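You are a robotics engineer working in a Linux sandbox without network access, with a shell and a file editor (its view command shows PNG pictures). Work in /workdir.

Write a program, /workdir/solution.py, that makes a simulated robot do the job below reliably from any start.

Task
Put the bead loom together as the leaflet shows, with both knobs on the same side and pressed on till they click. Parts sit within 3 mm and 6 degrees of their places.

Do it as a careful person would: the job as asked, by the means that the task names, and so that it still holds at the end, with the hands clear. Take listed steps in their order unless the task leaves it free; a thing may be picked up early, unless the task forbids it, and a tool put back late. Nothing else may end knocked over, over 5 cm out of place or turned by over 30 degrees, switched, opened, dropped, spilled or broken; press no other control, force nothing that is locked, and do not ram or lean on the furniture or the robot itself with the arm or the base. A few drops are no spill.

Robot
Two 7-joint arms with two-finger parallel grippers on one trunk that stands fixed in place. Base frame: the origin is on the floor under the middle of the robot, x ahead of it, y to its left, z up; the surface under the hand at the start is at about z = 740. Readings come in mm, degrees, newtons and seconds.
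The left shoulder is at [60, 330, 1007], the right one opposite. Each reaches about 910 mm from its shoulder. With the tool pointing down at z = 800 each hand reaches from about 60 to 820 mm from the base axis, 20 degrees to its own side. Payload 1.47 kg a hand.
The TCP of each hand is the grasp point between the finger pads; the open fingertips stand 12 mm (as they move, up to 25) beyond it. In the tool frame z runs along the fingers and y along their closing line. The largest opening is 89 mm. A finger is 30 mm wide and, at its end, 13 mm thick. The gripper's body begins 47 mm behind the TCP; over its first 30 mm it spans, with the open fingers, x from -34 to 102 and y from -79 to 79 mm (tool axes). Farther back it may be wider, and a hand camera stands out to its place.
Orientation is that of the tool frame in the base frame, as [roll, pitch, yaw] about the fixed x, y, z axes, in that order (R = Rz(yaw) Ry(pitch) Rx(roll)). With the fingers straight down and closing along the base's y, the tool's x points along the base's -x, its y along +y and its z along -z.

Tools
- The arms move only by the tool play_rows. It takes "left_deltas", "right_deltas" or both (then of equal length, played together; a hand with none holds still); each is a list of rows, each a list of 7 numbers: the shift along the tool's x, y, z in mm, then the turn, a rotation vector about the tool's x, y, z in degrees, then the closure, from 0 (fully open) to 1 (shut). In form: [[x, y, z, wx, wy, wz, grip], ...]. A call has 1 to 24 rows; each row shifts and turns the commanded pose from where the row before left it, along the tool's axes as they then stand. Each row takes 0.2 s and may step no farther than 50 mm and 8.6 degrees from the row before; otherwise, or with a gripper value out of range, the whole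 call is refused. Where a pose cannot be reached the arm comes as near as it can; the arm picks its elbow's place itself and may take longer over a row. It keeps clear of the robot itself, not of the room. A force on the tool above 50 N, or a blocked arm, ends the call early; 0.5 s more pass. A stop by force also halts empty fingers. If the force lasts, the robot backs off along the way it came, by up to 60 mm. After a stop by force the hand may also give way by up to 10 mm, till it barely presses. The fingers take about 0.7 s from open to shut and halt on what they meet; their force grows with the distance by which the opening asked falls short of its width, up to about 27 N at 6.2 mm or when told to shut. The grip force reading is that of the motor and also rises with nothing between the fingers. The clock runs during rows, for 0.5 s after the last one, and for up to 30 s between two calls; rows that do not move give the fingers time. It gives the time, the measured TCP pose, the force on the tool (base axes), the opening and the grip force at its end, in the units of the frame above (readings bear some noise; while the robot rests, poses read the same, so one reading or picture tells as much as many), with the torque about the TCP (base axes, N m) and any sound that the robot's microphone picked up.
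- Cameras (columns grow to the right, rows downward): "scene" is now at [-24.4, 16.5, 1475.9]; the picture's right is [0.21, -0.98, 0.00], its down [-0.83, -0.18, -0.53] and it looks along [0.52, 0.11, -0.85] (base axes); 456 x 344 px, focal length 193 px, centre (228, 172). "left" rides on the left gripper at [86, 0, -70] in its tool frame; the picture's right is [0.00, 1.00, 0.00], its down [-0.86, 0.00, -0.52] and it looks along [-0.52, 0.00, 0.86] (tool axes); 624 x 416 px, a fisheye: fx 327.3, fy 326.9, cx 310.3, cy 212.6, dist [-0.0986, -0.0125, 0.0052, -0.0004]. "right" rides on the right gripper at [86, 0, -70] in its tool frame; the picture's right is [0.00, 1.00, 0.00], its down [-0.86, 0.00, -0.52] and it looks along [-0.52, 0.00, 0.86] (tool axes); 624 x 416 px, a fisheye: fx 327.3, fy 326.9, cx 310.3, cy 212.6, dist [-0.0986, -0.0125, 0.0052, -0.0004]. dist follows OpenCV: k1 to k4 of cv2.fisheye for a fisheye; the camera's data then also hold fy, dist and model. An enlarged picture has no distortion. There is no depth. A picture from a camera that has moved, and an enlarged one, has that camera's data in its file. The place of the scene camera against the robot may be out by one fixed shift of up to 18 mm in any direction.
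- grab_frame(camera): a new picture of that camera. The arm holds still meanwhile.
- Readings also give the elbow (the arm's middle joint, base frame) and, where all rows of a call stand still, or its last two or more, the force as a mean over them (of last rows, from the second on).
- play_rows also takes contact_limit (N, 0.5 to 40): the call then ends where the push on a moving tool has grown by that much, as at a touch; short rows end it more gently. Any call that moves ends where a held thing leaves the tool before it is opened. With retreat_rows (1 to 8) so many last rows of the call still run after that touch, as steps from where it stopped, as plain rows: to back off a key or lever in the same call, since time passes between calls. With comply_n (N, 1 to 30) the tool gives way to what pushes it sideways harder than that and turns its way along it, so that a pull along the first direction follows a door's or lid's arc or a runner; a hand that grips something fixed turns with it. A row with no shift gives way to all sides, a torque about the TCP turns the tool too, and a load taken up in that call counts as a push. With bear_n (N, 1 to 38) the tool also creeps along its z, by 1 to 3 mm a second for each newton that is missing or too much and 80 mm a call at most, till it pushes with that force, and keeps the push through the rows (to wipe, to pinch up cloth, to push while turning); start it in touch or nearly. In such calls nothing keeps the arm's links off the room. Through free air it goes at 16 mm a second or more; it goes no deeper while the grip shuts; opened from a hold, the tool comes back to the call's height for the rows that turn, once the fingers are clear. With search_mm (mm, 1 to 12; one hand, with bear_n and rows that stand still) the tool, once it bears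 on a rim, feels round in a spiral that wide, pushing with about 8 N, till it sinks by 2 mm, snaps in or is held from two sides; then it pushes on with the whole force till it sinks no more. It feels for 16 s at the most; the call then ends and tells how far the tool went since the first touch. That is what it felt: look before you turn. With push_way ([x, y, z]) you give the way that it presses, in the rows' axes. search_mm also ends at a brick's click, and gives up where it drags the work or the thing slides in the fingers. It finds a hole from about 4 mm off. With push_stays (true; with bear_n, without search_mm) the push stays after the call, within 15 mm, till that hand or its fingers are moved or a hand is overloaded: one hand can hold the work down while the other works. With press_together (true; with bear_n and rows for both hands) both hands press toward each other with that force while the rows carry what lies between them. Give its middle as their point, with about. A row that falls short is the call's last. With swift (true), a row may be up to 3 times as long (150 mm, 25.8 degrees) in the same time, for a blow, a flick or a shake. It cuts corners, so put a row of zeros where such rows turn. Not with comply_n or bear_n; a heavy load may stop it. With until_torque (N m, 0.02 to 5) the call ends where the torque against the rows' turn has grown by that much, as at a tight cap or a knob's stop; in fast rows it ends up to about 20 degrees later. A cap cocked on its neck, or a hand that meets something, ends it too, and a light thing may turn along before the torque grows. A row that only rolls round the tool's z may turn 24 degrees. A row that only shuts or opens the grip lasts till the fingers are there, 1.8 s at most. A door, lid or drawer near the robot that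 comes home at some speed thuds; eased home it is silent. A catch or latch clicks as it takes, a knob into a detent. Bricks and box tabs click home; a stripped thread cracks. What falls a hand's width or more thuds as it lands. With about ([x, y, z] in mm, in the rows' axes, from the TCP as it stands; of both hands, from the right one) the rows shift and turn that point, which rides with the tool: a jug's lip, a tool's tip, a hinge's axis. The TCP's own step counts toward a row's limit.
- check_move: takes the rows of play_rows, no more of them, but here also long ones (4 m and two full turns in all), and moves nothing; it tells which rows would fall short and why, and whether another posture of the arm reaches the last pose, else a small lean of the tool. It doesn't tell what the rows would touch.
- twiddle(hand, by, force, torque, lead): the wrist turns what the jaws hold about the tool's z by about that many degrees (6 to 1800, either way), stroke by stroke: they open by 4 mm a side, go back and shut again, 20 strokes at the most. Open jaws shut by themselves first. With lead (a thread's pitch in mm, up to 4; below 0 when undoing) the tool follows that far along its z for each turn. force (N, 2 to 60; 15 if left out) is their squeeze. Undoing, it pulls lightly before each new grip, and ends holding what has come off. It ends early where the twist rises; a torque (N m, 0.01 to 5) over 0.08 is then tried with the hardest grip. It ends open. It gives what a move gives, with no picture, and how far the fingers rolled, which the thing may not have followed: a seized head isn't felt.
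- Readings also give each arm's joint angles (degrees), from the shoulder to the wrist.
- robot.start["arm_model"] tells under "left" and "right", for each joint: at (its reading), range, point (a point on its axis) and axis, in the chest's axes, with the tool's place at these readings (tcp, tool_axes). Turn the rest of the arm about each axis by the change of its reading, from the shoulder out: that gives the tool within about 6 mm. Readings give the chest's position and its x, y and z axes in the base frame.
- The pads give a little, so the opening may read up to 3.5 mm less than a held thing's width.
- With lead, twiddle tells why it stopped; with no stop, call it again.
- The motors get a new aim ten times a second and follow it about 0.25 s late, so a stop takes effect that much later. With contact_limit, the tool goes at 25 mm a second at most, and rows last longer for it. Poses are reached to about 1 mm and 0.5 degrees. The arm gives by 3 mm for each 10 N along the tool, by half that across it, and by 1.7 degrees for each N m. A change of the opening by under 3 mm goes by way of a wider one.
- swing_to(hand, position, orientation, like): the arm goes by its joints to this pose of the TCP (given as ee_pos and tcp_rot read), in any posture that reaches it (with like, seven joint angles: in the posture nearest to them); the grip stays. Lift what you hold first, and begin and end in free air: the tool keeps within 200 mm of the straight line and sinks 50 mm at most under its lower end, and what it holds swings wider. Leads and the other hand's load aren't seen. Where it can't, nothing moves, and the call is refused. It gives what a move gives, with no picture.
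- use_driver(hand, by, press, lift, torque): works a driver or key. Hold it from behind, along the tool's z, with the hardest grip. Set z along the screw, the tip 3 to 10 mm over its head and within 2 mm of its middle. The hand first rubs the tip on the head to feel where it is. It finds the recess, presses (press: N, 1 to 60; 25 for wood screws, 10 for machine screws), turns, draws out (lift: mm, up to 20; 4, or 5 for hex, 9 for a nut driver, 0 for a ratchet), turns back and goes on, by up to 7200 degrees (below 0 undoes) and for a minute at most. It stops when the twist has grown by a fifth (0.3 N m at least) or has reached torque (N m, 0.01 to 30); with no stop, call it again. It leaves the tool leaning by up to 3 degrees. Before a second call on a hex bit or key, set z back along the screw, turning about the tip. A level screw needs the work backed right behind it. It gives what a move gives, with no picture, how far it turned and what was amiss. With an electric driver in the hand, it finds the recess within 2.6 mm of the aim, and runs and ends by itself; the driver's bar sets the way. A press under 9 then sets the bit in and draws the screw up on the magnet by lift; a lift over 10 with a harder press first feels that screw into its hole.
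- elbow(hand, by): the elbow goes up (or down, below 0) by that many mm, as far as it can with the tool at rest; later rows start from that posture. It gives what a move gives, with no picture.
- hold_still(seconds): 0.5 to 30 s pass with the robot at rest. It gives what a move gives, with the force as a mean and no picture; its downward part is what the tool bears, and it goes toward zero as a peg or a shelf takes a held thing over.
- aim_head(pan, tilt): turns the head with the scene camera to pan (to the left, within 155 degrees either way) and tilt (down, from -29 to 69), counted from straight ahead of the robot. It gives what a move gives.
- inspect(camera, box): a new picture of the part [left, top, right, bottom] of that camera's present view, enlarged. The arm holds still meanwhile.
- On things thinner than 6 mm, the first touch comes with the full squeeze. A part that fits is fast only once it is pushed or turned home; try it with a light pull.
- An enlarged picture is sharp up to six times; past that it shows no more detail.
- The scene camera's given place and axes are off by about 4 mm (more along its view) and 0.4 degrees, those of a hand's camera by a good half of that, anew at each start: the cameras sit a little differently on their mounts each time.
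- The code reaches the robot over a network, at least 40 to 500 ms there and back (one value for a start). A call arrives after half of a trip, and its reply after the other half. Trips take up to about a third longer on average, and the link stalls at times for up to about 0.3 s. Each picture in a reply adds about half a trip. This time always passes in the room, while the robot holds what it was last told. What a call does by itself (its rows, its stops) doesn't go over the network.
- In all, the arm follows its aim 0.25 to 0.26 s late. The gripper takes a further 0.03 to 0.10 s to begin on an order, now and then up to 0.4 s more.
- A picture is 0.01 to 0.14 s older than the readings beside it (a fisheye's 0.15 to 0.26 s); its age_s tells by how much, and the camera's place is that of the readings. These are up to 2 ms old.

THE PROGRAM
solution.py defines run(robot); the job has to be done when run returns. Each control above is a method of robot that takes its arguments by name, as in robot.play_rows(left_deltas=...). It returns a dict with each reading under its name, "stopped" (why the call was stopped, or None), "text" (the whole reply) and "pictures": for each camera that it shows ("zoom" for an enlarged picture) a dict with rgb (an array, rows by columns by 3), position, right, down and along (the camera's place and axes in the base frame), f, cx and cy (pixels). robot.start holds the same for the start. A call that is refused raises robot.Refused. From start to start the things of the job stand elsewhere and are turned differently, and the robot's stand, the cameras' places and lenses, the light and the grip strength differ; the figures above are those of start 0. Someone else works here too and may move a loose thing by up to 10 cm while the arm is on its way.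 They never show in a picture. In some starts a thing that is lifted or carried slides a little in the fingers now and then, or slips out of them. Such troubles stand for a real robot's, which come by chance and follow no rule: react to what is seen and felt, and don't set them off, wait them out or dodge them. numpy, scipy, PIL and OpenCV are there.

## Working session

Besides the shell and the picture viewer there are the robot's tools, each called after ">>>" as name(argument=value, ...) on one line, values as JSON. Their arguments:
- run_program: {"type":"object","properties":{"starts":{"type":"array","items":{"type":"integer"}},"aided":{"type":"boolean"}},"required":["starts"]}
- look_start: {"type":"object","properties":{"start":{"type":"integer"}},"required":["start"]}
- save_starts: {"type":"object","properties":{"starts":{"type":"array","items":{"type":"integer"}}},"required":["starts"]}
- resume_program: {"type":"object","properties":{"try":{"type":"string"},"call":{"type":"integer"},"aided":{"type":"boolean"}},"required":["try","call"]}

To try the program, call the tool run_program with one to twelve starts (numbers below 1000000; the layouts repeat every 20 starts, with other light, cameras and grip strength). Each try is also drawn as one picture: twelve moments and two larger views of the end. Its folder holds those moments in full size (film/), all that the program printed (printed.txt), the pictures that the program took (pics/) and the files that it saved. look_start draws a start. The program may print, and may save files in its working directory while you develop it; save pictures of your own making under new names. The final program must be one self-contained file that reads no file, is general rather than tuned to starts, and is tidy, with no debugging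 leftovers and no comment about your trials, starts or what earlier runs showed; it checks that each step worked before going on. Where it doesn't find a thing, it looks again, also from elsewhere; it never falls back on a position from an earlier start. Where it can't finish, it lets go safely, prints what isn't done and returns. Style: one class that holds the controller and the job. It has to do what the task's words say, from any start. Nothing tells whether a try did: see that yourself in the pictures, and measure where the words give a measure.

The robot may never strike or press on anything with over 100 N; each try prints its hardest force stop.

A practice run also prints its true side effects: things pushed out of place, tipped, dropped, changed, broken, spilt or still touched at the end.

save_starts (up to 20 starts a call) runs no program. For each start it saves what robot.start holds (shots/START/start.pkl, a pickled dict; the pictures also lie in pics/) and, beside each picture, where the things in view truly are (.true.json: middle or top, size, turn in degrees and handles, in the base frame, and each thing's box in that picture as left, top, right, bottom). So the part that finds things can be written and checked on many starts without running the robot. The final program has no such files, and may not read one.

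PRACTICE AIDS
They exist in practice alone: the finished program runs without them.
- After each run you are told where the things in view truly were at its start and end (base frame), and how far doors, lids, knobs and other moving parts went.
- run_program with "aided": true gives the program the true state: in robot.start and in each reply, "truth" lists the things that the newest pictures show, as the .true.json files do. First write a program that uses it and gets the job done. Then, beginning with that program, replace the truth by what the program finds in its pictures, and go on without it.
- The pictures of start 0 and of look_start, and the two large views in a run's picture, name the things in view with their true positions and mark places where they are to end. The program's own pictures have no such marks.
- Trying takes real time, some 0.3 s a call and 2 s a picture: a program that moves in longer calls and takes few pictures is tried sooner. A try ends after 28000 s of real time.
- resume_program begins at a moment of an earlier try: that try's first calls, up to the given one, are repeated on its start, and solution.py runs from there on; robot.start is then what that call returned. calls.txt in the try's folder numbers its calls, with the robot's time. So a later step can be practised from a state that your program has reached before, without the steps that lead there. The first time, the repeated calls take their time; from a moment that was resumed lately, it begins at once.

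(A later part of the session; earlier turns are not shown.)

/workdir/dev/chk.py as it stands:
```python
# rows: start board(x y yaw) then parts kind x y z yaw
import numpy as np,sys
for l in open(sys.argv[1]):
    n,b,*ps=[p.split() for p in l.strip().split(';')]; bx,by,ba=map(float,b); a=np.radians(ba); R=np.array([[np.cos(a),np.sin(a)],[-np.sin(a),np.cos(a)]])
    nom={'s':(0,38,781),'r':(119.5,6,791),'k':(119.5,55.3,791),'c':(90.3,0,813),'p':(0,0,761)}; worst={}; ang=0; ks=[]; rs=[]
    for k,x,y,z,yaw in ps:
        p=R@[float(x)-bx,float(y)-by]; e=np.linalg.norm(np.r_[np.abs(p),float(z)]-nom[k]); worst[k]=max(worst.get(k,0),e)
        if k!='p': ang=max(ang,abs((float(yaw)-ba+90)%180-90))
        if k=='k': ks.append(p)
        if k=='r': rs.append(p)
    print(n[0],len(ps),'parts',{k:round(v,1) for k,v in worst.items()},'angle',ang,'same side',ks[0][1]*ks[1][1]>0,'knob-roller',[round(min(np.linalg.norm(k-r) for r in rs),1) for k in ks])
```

View /workdir/runs/031_start103/film.png

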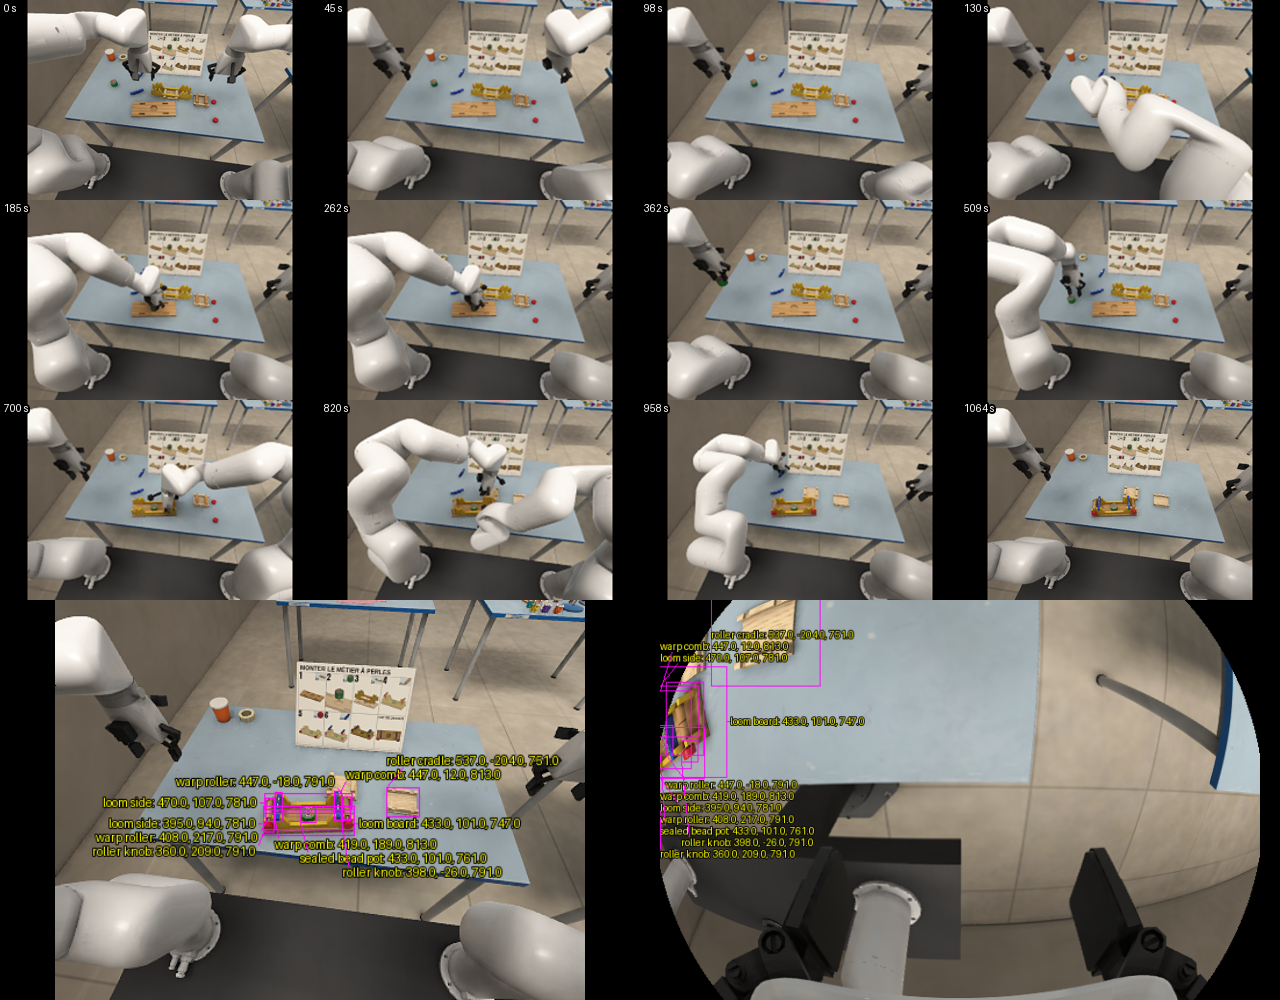

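>>> run_program(starts=[112,113,114,115,116,117,118,119,132,133,134,135])

```text
start 112: the program ran to its end; ended at 630 s after 365 calls; force stops 0; side effects: none; picture: runs/032_start112/film.png
truly, at the start (base frame, mm): loom board middle [441.0, -116.0, 747.0], turned 78.0 degrees; loom side middle [565.0, -167.0, 778.0], turned -89.0 degrees; warp roller middle [557.0, -389.0, 761.0], turned -82.0 degrees; warp comb middle [704.0, -52.0, 755.0], turned 36.0 degrees; loom side middle [625.0, -166.0, 778.0], turned -89.0 degrees; warp roller middle [566.0, -448.0, 761.0], turned -82.0 degrees; warp comb middle [565.0, 207.0, 755.0], turned -67.0 degrees; sealed bead pot middle [696.0, -202.0, 757.0], turned 27.0 degrees; roller knob middle [535.0, -551.0, 749.0], turned 25.0 degrees; roller knob middle [465.0, -371.0, 749.0], turned 172.0 degrees; roller cradle middle [567.0, -417.0, 751.0], turned -82.0 degrees; side rest middle [595.0, -166.0, 752.0], turned -89.0 degrees
truly, at the end (base frame, mm): loom board middle [442.0, -114.0, 747.0], turned 79.0 degrees; loom side middle [480.0, -122.0, 781.0], turned -101.0 degrees; warp roller middle [461.0, 3.0, 791.0], turned -101.0 degrees; warp comb middle [425.0, -203.0, 813.0], turned 79.0 degrees; loom side middle [405.0, -107.0, 781.0], turned -101.0 degrees; warp roller middle [414.0, -231.0, 791.0], turned -101.0 degrees; warp comb middle [460.0, -26.0, 813.0], turned -101.0 degrees; sealed bead pot middle [442.0, -114.0, 761.0], turned -4.0 degrees; roller knob middle [412.0, 12.0, 791.0], turned 79.0 degrees; roller knob middle [366.0, -221.0, 791.0], turned -101.0 degrees; roller cradle middle [567.0, -418.0, 751.0], turned -81.0 degrees; side rest middle [595.0, -166.0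, 752.0], turned -89.0 degrees
All parts are in

start 113: the program ran to its end; ended at 626 s after 392 calls; force stops 0; side effects: none; picture: runs/032_start113/film.png
truly, at the start (base frame, mm): loom board middle [310.0, -102.0, 747.0], turned -103.0 degrees; loom side middle [463.0, -128.0, 778.0], turned -70.0 degrees; warp roller middle [447.0, -312.0, 761.0], turned -92.0 degrees; warp comb middle [312.0, 116.0, 755.0], turned 28.0 degrees; loom side middle [519.0, -108.0, 778.0], turned -70.0 degrees; warp roller middle [445.0, -372.0, 761.0], turned -92.0 degrees; warp comb middle [430.0, 90.0, 755.0], turned 163.0 degrees; sealed bead pot middle [518.0, 88.0, 757.0], turned -84.0 degrees; roller knob middle [569.0, -371.0, 749.0], turned -111.0 degrees; roller knob middle [333.0, -387.0, 749.0], turned 18.0 degrees; roller cradle middle [451.0, -341.0, 751.0], turned -92.0 degrees; side rest middle [491.0, -118.0, 752.0], turned -70.0 degrees; loom leaflet middle [703.0, -2.0, 873.0], turned -88.0 degrees
truly, at the end (base frame, mm): loom board middle [309.0, -103.0, 747.0], turned -103.0 degrees; loom side middle [346.0, -111.0, 781.0], turned -103.0 degrees; warp roller middle [287.0, -220.0, 791.0], turned 77.0 degrees; warp comb middle [330.0, -15.0, 813.0], turned -103.0 degrees; loom side middle [272.0, -95.0, 781.0], turned -103.0 degrees; warp roller middle [341.0, 12.0, 791.0], turned 77.0 degrees; warp comb middle [289.0, -191.0, 813.0], turned -103.0 degrees; sealed bead pot middle [310.0, -103.0, 761.0], turned -13.0 degrees; roller knob middle [389.0, 1.0, 791.0], turned -103.0 degrees; roller knob middle [336.0, -231.0, 791.0], turned -103.0 degrees; roller cradle middle [451.0, -341.0, 751.0], turned -92.0 degrees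; side rest middle [491.0, -118.0, 752.0], turned -70.0 degrees
All parts are in

start 114: the program ran to its end; ended at 743 s after 392 calls; force stops 0; side effects: none; picture: runs/032_start114/film.png
truly, at the start (base frame, mm): loom board middle [305.0, -137.0, 747.0], turned -81.0 degrees; loom side middle [466.0, -84.0, 778.0], turned -99.0 degrees; warp roller middle [450.0, -374.0, 761.0], turned -107.0 degrees; warp comb middle [339.0, 122.0, 755.0], turned 12.0 degrees; loom side middle [525.0, -93.0, 778.0], turned -99.0 degrees; warp roller middle [432.0, -431.0, 761.0], turned -107.0 degrees; warp comb middle [277.0, 174.0, 755.0], turned -171.0 degrees; sealed bead pot middle [407.0, 102.0, 757.0], turned 63.0 degrees; roller knob middle [457.0, -271.0, 749.0], turned 123.0 degrees; roller knob middle [561.0, -409.0, 749.0], turned -15.0 degrees; side rest middle [495.0, -89.0, 752.0], turned -99.0 degrees; roller cradle middle [447.0, -403.0, 751.0], turned -107.0 degrees; loom leaflet middle [762.0, -100.0, 873.0], turned -89.0 degrees
truly, at the end (base frame, mm): loom board middle [305.0, -139.0, 747.0], turned -81.0 degrees; loom side middle [343.0, -133.0, 781.0], turned -81.0 degrees; warp roller middle [328.0, -255.0, 791.0], turned 99.0 degrees; warp comb middle [319.0, -228.0, 813.0], turned 99.0 degrees; loom side middle [267.0, -144.0, 781.0], turned -81.0 degrees; warp roller middle [292.0, -20.0, 791.0], turned 99.0 degrees; warp comb middle [292.0, -49.0, 813.0], turned 99.0 degrees; sealed bead pot middle [305.0, -139.0, 761.0], turned 39.0 degrees; roller knob middle [341.0, -13.0, 791.0], turned -81.0 degrees; roller knob middle [377.0, -248.0, 791.0], turned -81.0 degrees; roller cradle middle [447.0, -403.0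, 751.0], turned -107.0 degrees
All parts are in

start 115: the program ran to its end; ended at 640 s after 368 calls; force stops 0; side effects: none; picture: runs/032_start115/film.png
truly, at the start (base frame, mm): loom board middle [422.0, -111.0, 747.0], turned -86.0 degrees; loom side middle [531.0, -114.0, 778.0], turned -93.0 degrees; warp roller middle [393.0, -323.0, 761.0], turned -96.0 degrees; warp comb middle [584.0, 208.0, 755.0], turned -114.0 degrees; loom side middle [591.0, -116.0, 778.0], turned -93.0 degrees; warp roller middle [386.0, -383.0, 761.0], turned -96.0 degrees; warp comb middle [312.0, 110.0, 755.0], turned 144.0 degrees; sealed bead pot middle [536.0, 81.0, 757.0], turned -68.0 degrees; roller knob middle [293.0, -140.0, 749.0], turned 22.0 degrees; roller knob middle [566.0, -416.0, 749.0], turned 11.0 degrees; roller cradle middle [395.0, -353.0, 751.0], turned -96.0 degrees; side rest middle [561.0, -115.0, 752.0], turned -93.0 degrees; loom leaflet middle [780.0, -11.0, 873.0], turned -99.0 degrees
truly, at the end (base frame, mm): loom board middle [422.0, -110.0, 747.0], turned -86.0 degrees; loom side middle [384.0, -113.0, 781.0], turned -86.0 degrees; warp roller middle [408.0, 8.0, 791.0], turned -86.0 degrees; warp comb middle [416.0, -20.0, 813.0], turned -86.0 degrees; loom side middle [460.0, -108.0, 781.0], turned -86.0 degrees; warp roller middle [423.0, -230.0, 791.0], turned -86.0 degrees; warp comb middle [428.0, -200.0, 813.0], turned 94.0 degrees; sealed bead pot middle [422.0, -111.0, 761.0], turned -86.0 degrees; roller knob middle [374.0, -233.0, 791.0], turned 94.0 degrees; roller knob middle [359.0, 5.0, 791.0], turned 94.0 degrees; roller cradle middle [395.0, -354.0, 751.0], turned -96.0 degrees
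All parts are in

start 116: the program ran to its end; ended at 697 s after 420 calls; force stops 0; side effects: none; picture: runs/032_start116/film.png
truly, at the start (base frame, mm): loom board middle [314.0, -27.0, 747.0], turned -100.0 degrees; loom side middle [467.0, 47.0, 778.0], turned -78.0 degrees; warp roller middle [458.0, -217.0, 761.0], turned -85.0 degrees; warp comb middle [418.0, 371.0, 755.0], turned 135.0 degrees; loom side middle [526.0, 60.0, 778.0], turned -78.0 degrees; warp roller middle [463.0, -277.0, 761.0], turned -85.0 degrees; warp comb middle [356.0, 233.0, 755.0], turned 76.0 degrees; sealed bead pot middle [610.0, 157.0, 757.0], turned 38.0 degrees; roller knob middle [351.0, -243.0, 749.0], turned 139.0 degrees; roller knob middle [443.0, -369.0, 749.0], turned -140.0 degrees; side rest middle [497.0, 53.0, 752.0], turned -78.0 degrees; roller cradle middle [466.0, -246.0, 751.0], turned -85.0 degrees; loom leaflet middle [766.0, -108.0, 873.0], turned -89.0 degrees
truly, at the end (base frame, mm): loom board middle [314.0, -32.0, 747.0], turned -100.0 degrees; loom side middle [276.0, -26.0, 781.0], turned -100.0 degrees; warp roller middle [298.0, -151.0, 791.0], turned 80.0 degrees; warp comb middle [298.0, -121.0, 813.0], turned -100.0 degrees; loom side middle [351.0, -39.0, 781.0], turned -100.0 degrees; warp roller middle [340.0, 84.0, 791.0], turned 80.0 degrees; warp comb middle [330.0, 56.0, 813.0], turned 80.0 degrees; sealed bead pot middle [314.0, -32.0, 761.0], turned -63.0 degrees; roller knob middle [389.0, 75.0, 791.0], turned 80.0 degrees; roller knob middle [346.0, -160.0, 791.0], turned -100.0 degrees; roller cradle middle [466.0, -249.0, 751.0], turned -85.0 degrees
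the pot turned in the fingers
All parts are in

start 117: the program ran to its end; ended at 1032 s after 615 calls; force stops 0; side effects: none; picture: runs/032_start117/film.png
truly, at the start (base frame, mm): loom board middle [530.0, 0.0, 747.0], turned -90.0 degrees; loom side middle [688.0, 20.0, 778.0], turned -87.0 degrees; warp roller middle [692.0, -192.0, 761.0], turned -90.0 degrees; warp comb middle [625.0, 105.0, 755.0], turned 11.0 degrees; loom side middle [747.0, 23.0, 778.0], turned -87.0 degrees; warp roller middle [693.0, -252.0, 761.0], turned -90.0 degrees; warp comb middle [575.0, 223.0, 755.0], turned -139.0 degrees; sealed bead pot middle [464.0, 259.0, 757.0], turned 25.0 degrees; roller knob middle [420.0, -91.0, 749.0], turned 123.0 degrees; roller knob middle [567.0, -348.0, 749.0], turned 84.0 degrees; roller cradle middle [698.0, -221.0, 751.0], turned -90.0 degrees; side rest middle [718.0, 21.0, 752.0], turned -87.0 degrees
truly, at the end (base frame, mm): loom board middle [534.0, 2.0, 747.0], turned -91.0 degrees; loom side middle [496.0, 3.0, 781.0], turned -91.0 degrees; warp roller middle [532.0, 121.0, 791.0], turned -92.0 degrees; warp comb middle [531.0, -88.0, 813.0], turned -91.0 degrees; loom side middle [572.0, 1.0, 781.0], turned -91.0 degrees; warp roller middle [526.0, -117.0, 791.0], turned -91.0 degrees; warp comb middle [536.0, 92.0, 813.0], turned -91.0 degrees; sealed bead pot middle [534.0, 2.0, 761.0], turned -30.0 degrees; roller knob middle [477.0, -116.0, 791.0], turned -91.0 degrees; roller knob middle [482.0, 123.0, 791.0], turned -91.0 degrees
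the roller is not where it was
the knob turned in the fingers
the knob turned in the fingers
All parts are in

start 118: the program ran to its end; ended at 879 s after 425 calls; force stops 0; side effects: none; picture: runs/032_start118/film.png
truly, at the start (base frame, mm): loom board middle [322.0, -38.0, 747.0], turned -83.0 degrees; loom side middle [544.0, -59.0, 778.0], turned -89.0 degrees; warp roller middle [414.0, -234.0, 761.0], turned -82.0 degrees; warp comb middle [634.0, 136.0, 755.0], turned -130.0 degrees; loom side middle [604.0, -58.0, 778.0], turned -89.0 degrees; warp roller middle [422.0, -293.0, 761.0], turned -82.0 degrees; warp comb middle [458.0, 25.0, 755.0], turned 20.0 degrees; sealed bead pot middle [482.0, 250.0, 757.0], turned -89.0 degrees; roller knob middle [578.0, -416.0, 749.0], turned 172.0 degrees; roller knob middle [317.0, -309.0, 749.0], turned -22.0 degrees; roller cradle middle [423.0, -262.0, 751.0], turned -82.0 degrees; loom leaflet middle [784.0, -157.0, 873.0], turned -100.0 degrees; side rest middle [574.0, -58.0, 752.0], turned -89.0 degrees
truly, at the end (base frame, mm): loom board middle [321.0, -39.0, 747.0], turned -82.0 degrees; loom side middle [358.0, -34.0, 781.0], turned -83.0 degrees; warp roller middle [341.0, -156.0, 791.0], turned 98.0 degrees; warp comb middle [333.0, -128.0, 813.0], turned -82.0 degrees; loom side middle [283.0, -44.0, 781.0], turned 98.0 degrees; warp roller middle [310.0, 80.0, 791.0], turned 98.0 degrees; warp comb middle [309.0, 50.0, 813.0], turned -82.0 degrees; sealed bead pot middle [321.0, -39.0, 761.0], turned 97.0 degrees; roller knob middle [390.0, -150.0, 791.0], turned -82.0 degrees; roller knob middle [359.0, 86.0, 791.0], turned 98.0 degrees; roller cradle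 middle [423.0, -262.0, 751.0], turned -82.0 degrees
the knob is not where it was
All parts are in

start 119: the program ran to its end; ended at 837 s after 474 calls; force stops 0; side effects: none; picture: runs/032_start119/film.png
truly, at the start (base frame, mm): loom board middle [319.0, 27.0, 747.0], turned -95.0 degrees; loom side middle [461.0, 38.0, 778.0], turned -110.0 degrees; warp roller middle [397.0, -280.0, 761.0], turned -79.0 degrees; warp comb middle [328.0, 358.0, 755.0], turned -16.0 degrees; loom side middle [518.0, 18.0, 778.0], turned -110.0 degrees; warp roller middle [408.0, -339.0, 761.0], turned -79.0 degrees; warp comb middle [246.0, 249.0, 755.0], turned 18.0 degrees; sealed bead pot middle [426.0, 223.0, 757.0], turned 116.0 degrees; roller knob middle [454.0, -150.0, 749.0], turned 124.0 degrees; roller knob middle [346.0, -200.0, 749.0], turned -68.0 degrees; roller cradle middle [408.0, -308.0, 751.0], turned -79.0 degrees; side rest middle [490.0, 28.0, 752.0], turned -110.0 degrees; loom leaflet middle [715.0, 76.0, 873.0], turned -85.0 degrees
truly, at the end (base frame, mm): loom board middle [319.0, 29.0, 747.0], turned -93.0 degrees; loom side middle [357.0, 27.0, 781.0], turned -93.0 degrees; warp roller middle [317.0, -90.0, 791.0], turned 87.0 degrees; warp comb middle [313.0, -61.0, 813.0], turned -93.0 degrees; loom side middle [281.0, 31.0, 781.0], turned -93.0 degrees; warp roller middle [331.0, 148.0, 791.0], turned 87.0 degrees; warp comb middle [325.0, 119.0, 813.0], turned -93.0 degrees; sealed bead pot middle [319.0, 30.0, 761.0], turned -134.0 degrees; roller knob middle [381.0, 145.0, 791.0], turned -93.0 degrees; roller knob middle [367.0, -92.0, 791.0], turned 87.0 degrees; roller cradle middle [408.0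, -309.0, 751.0], turned -79.0 degrees
the side lies otherwise than it seemed
the fingers met something at the side
All parts are in

start 132: the program ran to its end; ended at 829 s after 390 calls; force stops 0; side effects: none; picture: runs/032_start132/film.png
truly, at the start (base frame, mm): loom board middle [441.0, -116.0, 747.0], turned 78.0 degrees; loom side middle [565.0, -166.0, 778.0], turned -89.0 degrees; warp roller middle [557.0, -389.0, 761.0], turned -82.0 degrees; warp comb middle [704.0, -52.0, 755.0], turned 36.0 degrees; loom side middle [625.0, -166.0, 778.0], turned -89.0 degrees; warp roller middle [566.0, -448.0, 761.0], turned -82.0 degrees; warp comb middle [565.0, 207.0, 755.0], turned -67.0 degrees; sealed bead pot middle [697.0, -202.0, 757.0], turned 27.0 degrees; roller knob middle [535.0, -551.0, 749.0], turned 25.0 degrees; roller knob middle [465.0, -371.0, 749.0], turned 172.0 degrees; roller cradle middle [567.0, -417.0, 751.0], turned -82.0 degrees; side rest middle [595.0, -166.0, 752.0], turned -89.0 degrees
truly, at the end (base frame, mm): loom board middle [442.0, -113.0, 747.0], turned 79.0 degrees; loom side middle [479.0, -121.0, 781.0], turned -101.0 degrees; warp roller middle [460.0, 5.0, 791.0], turned -102.0 degrees; warp comb middle [424.0, -201.0, 813.0], turned 79.0 degrees; loom side middle [404.0, -106.0, 781.0], turned -101.0 degrees; warp roller middle [414.0, -229.0, 791.0], turned -101.0 degrees; warp comb middle [460.0, -25.0, 813.0], turned -101.0 degrees; sealed bead pot middle [442.0, -113.0, 761.0], turned 107.0 degrees; roller knob middle [412.0, 14.0, 791.0], turned 78.0 degrees; roller knob middle [365.0, -219.0, 791.0], turned -101.0 degrees; roller cradle middle [566.0, -417.0, 751.0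], turned -81.0 degrees; side rest middle [595.0, -166.0, 752.0], turned -89.0 degrees
the pot is not where it was
All parts are in

start 133: the program ran to its end; ended at 827 s after 489 calls; force stops 0; side effects: none; picture: runs/032_start133/film.png
truly, at the start (base frame, mm): loom board middle [310.0, -102.0, 747.0], turned -103.0 degrees; loom side middle [463.0, -128.0, 778.0], turned -70.0 degrees; warp roller middle [447.0, -312.0, 761.0], turned -92.0 degrees; warp comb middle [312.0, 116.0, 755.0], turned 28.0 degrees; loom side middle [519.0, -108.0, 778.0], turned -70.0 degrees; warp roller middle [445.0, -372.0, 761.0], turned -92.0 degrees; warp comb middle [430.0, 90.0, 755.0], turned 163.0 degrees; sealed bead pot middle [518.0, 88.0, 757.0], turned -84.0 degrees; roller knob middle [569.0, -371.0, 749.0], turned -111.0 degrees; roller knob middle [333.0, -387.0, 749.0], turned 18.0 degrees; loom leaflet middle [703.0, -2.0, 873.0], turned -88.0 degrees; side rest middle [491.0, -118.0, 752.0], turned -70.0 degrees; roller cradle middle [451.0, -341.0, 751.0], turned -92.0 degrees
truly, at the end (base frame, mm): loom board middle [313.0, -103.0, 747.0], turned -102.0 degrees; loom side middle [350.0, -110.0, 781.0], turned -102.0 degrees; warp roller middle [342.0, 13.0, 791.0], turned 78.0 degrees; warp comb middle [332.0, -14.0, 813.0], turned -102.0 degrees; loom side middle [276.0, -95.0, 781.0], turned -102.0 degrees; warp roller middle [293.0, -220.0, 791.0], turned 78.0 degrees; warp comb middle [294.0, -190.0, 813.0], turned -102.0 degrees; sealed bead pot middle [313.0, -103.0, 761.0], turned 177.0 degrees; roller knob middle [390.0, 3.0, 791.0], turned -102.0 degrees; roller knob middle [342.0, -230.0, 791.0],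 turned -102.0 degrees; roller cradle middle [451.0, -341.0, 751.0], turned -92.0 degrees; side rest middle [492.0, -117.0, 752.0], turned -70.0 degrees
the right hand was stopped on its way: stopped in row 8 (right hand): the held thing left the tool; the commanded pose is now the measured one
All parts are in

start 134: the program ran to its end; ended at 829 s after 464 calls; force stops 0; side effects: none; picture: runs/032_start134/film.png
truly, at the start (base frame, mm): loom board middle [305.0, -137.0, 747.0], turned -81.0 degrees; loom side middle [466.0, -84.0, 778.0], turned -99.0 degrees; warp roller middle [450.0, -374.0, 761.0], turned -107.0 degrees; warp comb middle [339.0, 122.0, 755.0], turned 12.0 degrees; loom side middle [525.0, -93.0, 778.0], turned -99.0 degrees; warp roller middle [432.0, -431.0, 761.0], turned -107.0 degrees; warp comb middle [277.0, 174.0, 755.0], turned -171.0 degrees; sealed bead pot middle [407.0, 102.0, 757.0], turned 63.0 degrees; roller knob middle [457.0, -271.0, 749.0], turned 123.0 degrees; roller knob middle [561.0, -409.0, 749.0], turned -15.0 degrees; roller cradle middle [447.0, -403.0, 751.0], turned -107.0 degrees; side rest middle [495.0, -89.0, 752.0], turned -99.0 degrees
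truly, at the end (base frame, mm): loom board middle [305.0, -141.0, 747.0], turned -80.0 degrees; loom side middle [343.0, -134.0, 781.0], turned -80.0 degrees; warp roller middle [290.0, -23.0, 791.0], turned 100.0 degrees; warp comb middle [321.0, -229.0, 813.0], turned 100.0 degrees; loom side middle [268.0, -147.0, 781.0], turned -80.0 degrees; warp roller middle [330.0, -257.0, 791.0], turned 100.0 degrees; warp comb middle [290.0, -52.0, 813.0], turned 100.0 degrees; sealed bead pot middle [305.0, -141.0, 761.0], turned 4.0 degrees; roller knob middle [339.0, -15.0, 791.0], turned -80.0 degrees; roller knob middle [379.0, -248.0, 791.0], turned -80.0 degrees; roller cradle middle [447.0, -403.0, 751.0], turned -107.0 degrees
the loom cannot be steadied
All parts are in

start 135: the program ran to its end; ended at 960 s after 502 calls; force stops 0; side effects: none; picture: runs/032_start135/film.png
truly, at the start (base frame, mm): loom board middle [422.0, -111.0, 747.0], turned -86.0 degrees; loom side middle [531.0, -113.0, 778.0], turned -93.0 degrees; warp roller middle [393.0, -323.0, 761.0], turned -96.0 degrees; warp comb middle [583.0, 208.0, 755.0], turned -114.0 degrees; loom side middle [591.0, -116.0, 778.0], turned -93.0 degrees; warp roller middle [387.0, -383.0, 761.0], turned -96.0 degrees; warp comb middle [312.0, 110.0, 755.0], turned 144.0 degrees; sealed bead pot middle [536.0, 81.0, 757.0], turned -68.0 degrees; roller knob middle [293.0, -140.0, 749.0], turned 22.0 degrees; roller knob middle [566.0, -416.0, 749.0], turned 11.0 degrees; roller cradle middle [395.0, -353.0, 751.0], turned -96.0 degrees; side rest middle [561.0, -115.0, 752.0], turned -93.0 degrees; loom leaflet middle [780.0, -11.0, 873.0], turned -98.0 degrees
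truly, at the end (base frame, mm): loom board middle [423.0, -111.0, 747.0], turned -87.0 degrees; loom side middle [385.0, -113.0, 781.0], turned -87.0 degrees; warp roller middle [425.0, -230.0, 791.0], turned -87.0 degrees; warp comb middle [419.0, -22.0, 813.0], turned -87.0 degrees; loom side middle [461.0, -109.0, 781.0], turned -87.0 degrees; warp roller middle [411.0, 8.0, 791.0], turned -87.0 degrees; warp comb middle [429.0, -201.0, 813.0], turned 93.0 degrees; sealed bead pot middle [422.0, -111.0, 761.0], turned -18.0 degrees; roller knob middle [376.0, -233.0, 791.0], turned 93.0 degrees; roller knob middle [362.0, 5.0, 791.0], turned 93.0 degrees; roller cradle middle [393.0, -353.0, 751.0], turned -96.0 degrees
the roller is not where it was
the roller is not where it was
All parts are in
```

```bash
cd /workdir; cat > /tmp/e32.txt <<'E'
112;442 -114 79;s 480 -122 781 -101;r 461 3 791 -101;c 425 -203 813 79;s 405 -107 781 -101;r 414 -231 791 -101;c 460 -26 813 -101;p 442 -114 761 0;k 412 12 791 79;k 366 -221 791 -101
113;309 -103 -103;s 346 -111 781 -103;r 287 -220 791 77;c 330 -15 813 -103;s 272 -95 781 -103;r 341 12 791 77;c 289 -191 813 -103;p 310 -103 761 0;k 389 1 791 -103;k 336 -231 791 -103
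114;305 -139 -81;s 343 -133 781 -81;r 328 -255 791 99;c 319 -228 813 99;s 267 -144 781 -81;r 292 -20 791 99;c 292 -49 813 99;p 305 -139 761 0;k 341 -13 791 -81;k 377 -248 791 -81
115;422 -110 -86;s 384 -113 781 -86;r 408 8 791 -86;c 416 -20 813 -86;s 460 -108 781 -86;r 423 -230 791 -86;c 428 -200 813 94;p 422 -111 761 0;k 374 -233 791 94;k 359 5 791 94
116;314 -32 -100;s 276 -26 781 -100;r 298 -151 791 80;c 298 -121 813 -100;s 351 -39 781 -100;r 340 84 791 80;c 330 56 813 80;p 314 -32 761 0;k 389 75 791 80;k 346 -160 791 -100
117;534 2 -91;s 496 3 781 -91;r 532 121 791 -92;c 531 -88 813 -91;s 572 1 781 -91;r 526 -117 791 -91;c 536 92 813 -91;p 534 2 761 0;k 477 -116 791 -91;k 482 123 791 -91
118;321 -39 -82;s 358 -34 781 -83;r 341 -156 791 98;c 333 -128 813 -82;s 283 -44 781 98;r 310 80 791 98;c 309 50 813 -82;p 321 -39 761 0;k 390 -150 791 -82;k 359 86 791 98
119;319 29 -93;s 357 27 781 -93;r 317 -90 791 87;c 313 -61 813 -93;s 281 31 781 -93;r 331 148 791 87;c 325 119 813 -93;p 319 30 761 0;k 381 145 791 -93;k 367 -92 791 87
132;442 -113 79;s 479 -121 781 -101;r 460 5 791 -102;c 424 -201 813 79;s 404 -106 781 -101;r 414 -229 791 -101;c 460 -25 813 -101;p 442 -113 761 0;k 412 14 791 78;k 365 -219 791 -101
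133;313 -103 -102;s 350 -110 781 -102;r 342 13 791 78;c 332 -14 813 -102;s 276 -95 781 -102;r 293 -220 791 78;c 294 -190 813 -102;p 313 -103 761 0;k 390 3 791 -102;k 342 -230 791 -102
134;305 -141 -80;s 343 -134 781 -80;r 290 -23 791 100;c 321 -229 813 100;s 268 -147 781 -80;r 330 -257 791 100;c 290 -52 813 100;p 305 -141 761 0;k 339 -15 791 -80;k 379 -248 791 -80
135;423 -111 -87;s 385 -113 781 -87;r 425 -230 791 -87;c 419 -22 813 -87;s 461 -109 781 -87;r 411 8 791 -87;c 429 -201 813 93;p 422 -111 761 0;k 376 -233 791 93;k 362 5 791 93
E
python dev/chk.py /tmp/e32.txt | sed 's/np.float64//g'; ls runs/032_start119/film; python - <<'E'
import glob,cv2,numpy as np
ims=[]
for d in sorted(glob.glob('/workdir/runs/03[12]_*')):
    im=cv2.imread(d+'/film.png')[600:1000,55:585]; im=cv2.imread(sorted(glob.glob(d+'/film/*'))[-1]) if 0 else im
    f=sorted(glob.glob(d+'/film/*')); 
    ims.append((d[-3:],f))
print(ims[0][1][-4:])
E
```

```text
112 9 parts {'s': (1.0), 'r': (2.5), 'c': (1.0), 'p': 0, 'k': (2.4)} angle 0 same side True knob-roller [(49.8), (49.0)]
113 9 parts {'s': (0.5), 'r': (1.2), 'c': (0.7), 'p': (1.0), 'k': (0.9)} angle 0 same side True knob-roller [(49.2), (50.2)]
114 9 parts {'s': (1.1), 'r': (2.0), 'c': (1.4), 'p': 0, 'k': (1.4)} angle 0 same side True knob-roller [(49.5), (49.5)]
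115 9 parts {'s': (0.7), 'r': (1.4), 'c': (0.3), 'p': (1.0), 'k': (1.2)} angle 0 same side True knob-roller [(49.1), (49.1)]
116 9 parts {'s': (0.8), 'r': (1.2), 'c': (1.0), 'p': 0, 'k': (1.9)} angle 0 same side True knob-roller [(49.8), (48.8)]
117 9 parts {'s': (0.3), 'r': (2.0), 'c': (1.5), 'p': 0, 'k': (1.3)} angle 1.0 same side True knob-roller [(49.0), (50.0)]
118 9 parts {'s': (0.7), 'r': (2.6), 'c': (0.7), 'p': 0, 'k': (2.4)} angle 1.0 same side True knob-roller [(49.4), (49.4)]
119 9 parts {'s': (0.1), 'r': (1.9), 'c': (1.3), 'p': (1.0), 'k': (1.6)} angle 0 same side True knob-roller [(50.1), (50.0)]
132 9 parts {'s': (0.8), 'r': (1.2), 'c': (1.0), 'p': 0, 'k': (1.7)} angle 1.0 same side True knob-roller [(48.8), (50.0)]
133 9 parts {'s': (0.9), 'r': (1.8), 'c': (1.3), 'p': 0, 'k': (2.0)} angle 0 same side True knob-roller [(49.0), (50.0)]
134 9 parts {'s': (0.7), 'r': (1.8), 'c': (1.0), 'p': 0, 'k': (1.6)} angle 0 same side True knob-roller [(49.6), (49.8)]
135 9 parts {'s': (0.1), 'r': (1.9), 'c': (1.4), 'p': (1.0), 'k': (2.0)} angle 0 same side True knob-roller [(49.1), (49.1)]
00_0s.png
01_32s.png
02_74s.png
03_102s.png
04_159s.png
05_204s.png
06_280s.png
07_350s.png
08_488s.png
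09_607s.png
10_792s.png
11_837s.png
['/workdir/runs/031_start100/film/08_383s.png', '/workdir/runs/031_start100/film/09_527s.png', '/workdir/runs/031_start100/film/10_652s.png', '/workdir/runs/031_start100/film/11_772s.png']
```

```bash
cd /workdir && cmp solution.py solution_031.py && echo same && wc -l solution.py && ls runs | tail -30 && ls runs/031_start103 runs/031_start103/film | head -40; cat /tmp/e31.txt | head -40; cat dev/chk.py
```

```text
same
1756 solution.py
026_start42
027_start41
028_start40
029_start40
030_start46
030_start48
031_start100
031_start101
031_start102
031_start103
031_start104
031_start105
031_start106
031_start107
031_start108
031_start109
031_start110
031_start111
032_start112
032_start113
032_start114
032_start115
032_start116
032_start117
032_start118
032_start119
032_start132
032_start133
032_start134
032_start135
runs/031_start103:
calls.txt
film
film.png
pics
printed.txt
solution.py

runs/031_start103/film:
00_0s.png
01_45s.png
02_98s.png
03_130s.png
04_185s.png
05_262s.png
06_362s.png
07_509s.png
08_700s.png
09_820s.png
10_958s.png
11_1064s.png
100;374 7 -113;s 340 22 781 -113;r 333 -105 791 67;c 410 89 813 67;s 410 -8 781 -113;r 426 114 791 67;c 339 -76 813 -113;p 374 6 761 0;k 471 95 791 67;k 378 -124 791 -113
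101;470 -77 -88;s 432 -78 781 -88;r 460 42 791 -87;c 468 13 813 92;s 509 -75 781 -88;r 469 -196 791 -88;c 473 -167 813 -88;p 471 -77 761 0;k 420 -198 791 -88;k 411 40 791 93
102;367 0 -99;s 330 7 781 -99;r 354 -118 791 81;c 352 -88 813 81;s 405 -6 781 -99;r 392 118 791 81;c 381 90 813 81;p 367 0 761 0;k 402 -126 791 -99;k 441 109 791 -99
103;433 101 -81;s 470 107 781 -81;r 447 -18 791 -80;c 419 189 813 -81;s 395 94 781 -81;r 408 217 791 -81;c 447 12 813 99;p 433 101 761 0;k 398 -26 791 -80;k 360 209 791 99
104;303 -203 -82;s 340 -198 781 -82;r 325 -321 791 98;c 315 -292 813 98;s 265 -209 781 -82;r 291 -85 791 98;c 290 -114 813 98;p 303 -203 761 0;k 340 -78 791 -82;k 374 -314 791 98
105;479 -52 -90;s 441 -53 781 90;r 472 66 791 -89;c 479 38 813 90;s 517 -52 781 -90;r 475 -172 791 -90;c 479 -142 813 90;p 479 -53 761 0;k 425 -172 791 90;k 423 66 791 90
106;496 4 -76;s 459 -5 781 -76;r 463 118 791 -77;c 517 -84 813 104;s 533 13 781 -76;r 519 -113 791 -76;c 475 92 813 -76;p 497 4 761 0;k 415 107 791 103;k 471 -125 791 -76
107;272 -22 -87;s 234 -23 781 -87;r 285 -140 791 93;c 268 69 813 -87;s 311 -20 781 -87;r 271 98 791 93;c 278 -111 813 93;p 272 -22 761 0;k 334 -137 791 -87;k 321 100 791 -87
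108;460 12 -96;s 422 16 781 -96;r 468 131 791 -96;c 450 -77 813 84;s 498 8 781 -96;r 443 -106 791 -96;c 470 102 813 -96;p 460 12 761 0;k 394 -100 791 -96;k 419 136 791 -96
109;457 -55 103;s 420 -64 781 -77;r 425 60 791 -77;c 437 33 813 -77;s 494 -46 781 103;r 479 -172 791 -77;c 477 -143 813 -77;p 457 -54 761 0;k 376 49 791 103;k 430 -184 791 103
110;308 22 -94;s 270 24 781 -94;r 305 -98 791 86;c 315 112 813 86;s 346 19 781 -94;r 321 140 791 86;c 302 -68 813 86;p 308 21 761 0;k 355 -101 791 -94;k 370 137 791 86
111;399 -154 -99;s 362 -148 781 -99;r 386 -272 791 81;c 386 -242 813 81;s 437 -159 781 -99;r 422 -36 791 81;c 413 -64 813 -99;p 399 -154 761 0;k 435 -279 791 -99;k 471 -44 791 81
# rows: start board(x y yaw) then parts kind x y z yaw
import numpy as np,sys
for l in open(sys.argv[1]):
    n,b,*ps=[p.split() for p in l.strip().split(';')]; bx,by,ba=map(float,b); a=np.radians(ba); R=np.array([[np.cos(a),np.sin(a)],[-np.sin(a),np.cos(a)]])
    nom={'s':(0,38,781),'r':(119.5,6,791),'k':(119.5,55.3,791),'c':(90.3,0,813),'p':(0,0,761)}; worst={}; ang=0; ks=[]; rs=[]
    for k,x,y,z,yaw in ps:
        p=R@[float(x)-bx,float(y)-by]; e=np.linalg.norm(np.r_[np.abs(p),float(z)]-nom[k]); worst[k]=max(worst.get(k,0),e)
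        if k!='p': ang=max(ang,abs((float(yaw)-ba+90)%180-90))
        if k=='k': ks.append(p)
        if k=='r': rs.append(p)
    print(n[0],len(ps),'parts',{k:round(v,1) for k,v in worst.items()},'angle',ang,'same side',ks[0][1]*ks[1][1]>0,'knob-roller',[round(min(np.linalg.norm(k-r) for r in rs),1) for k in ks])
```

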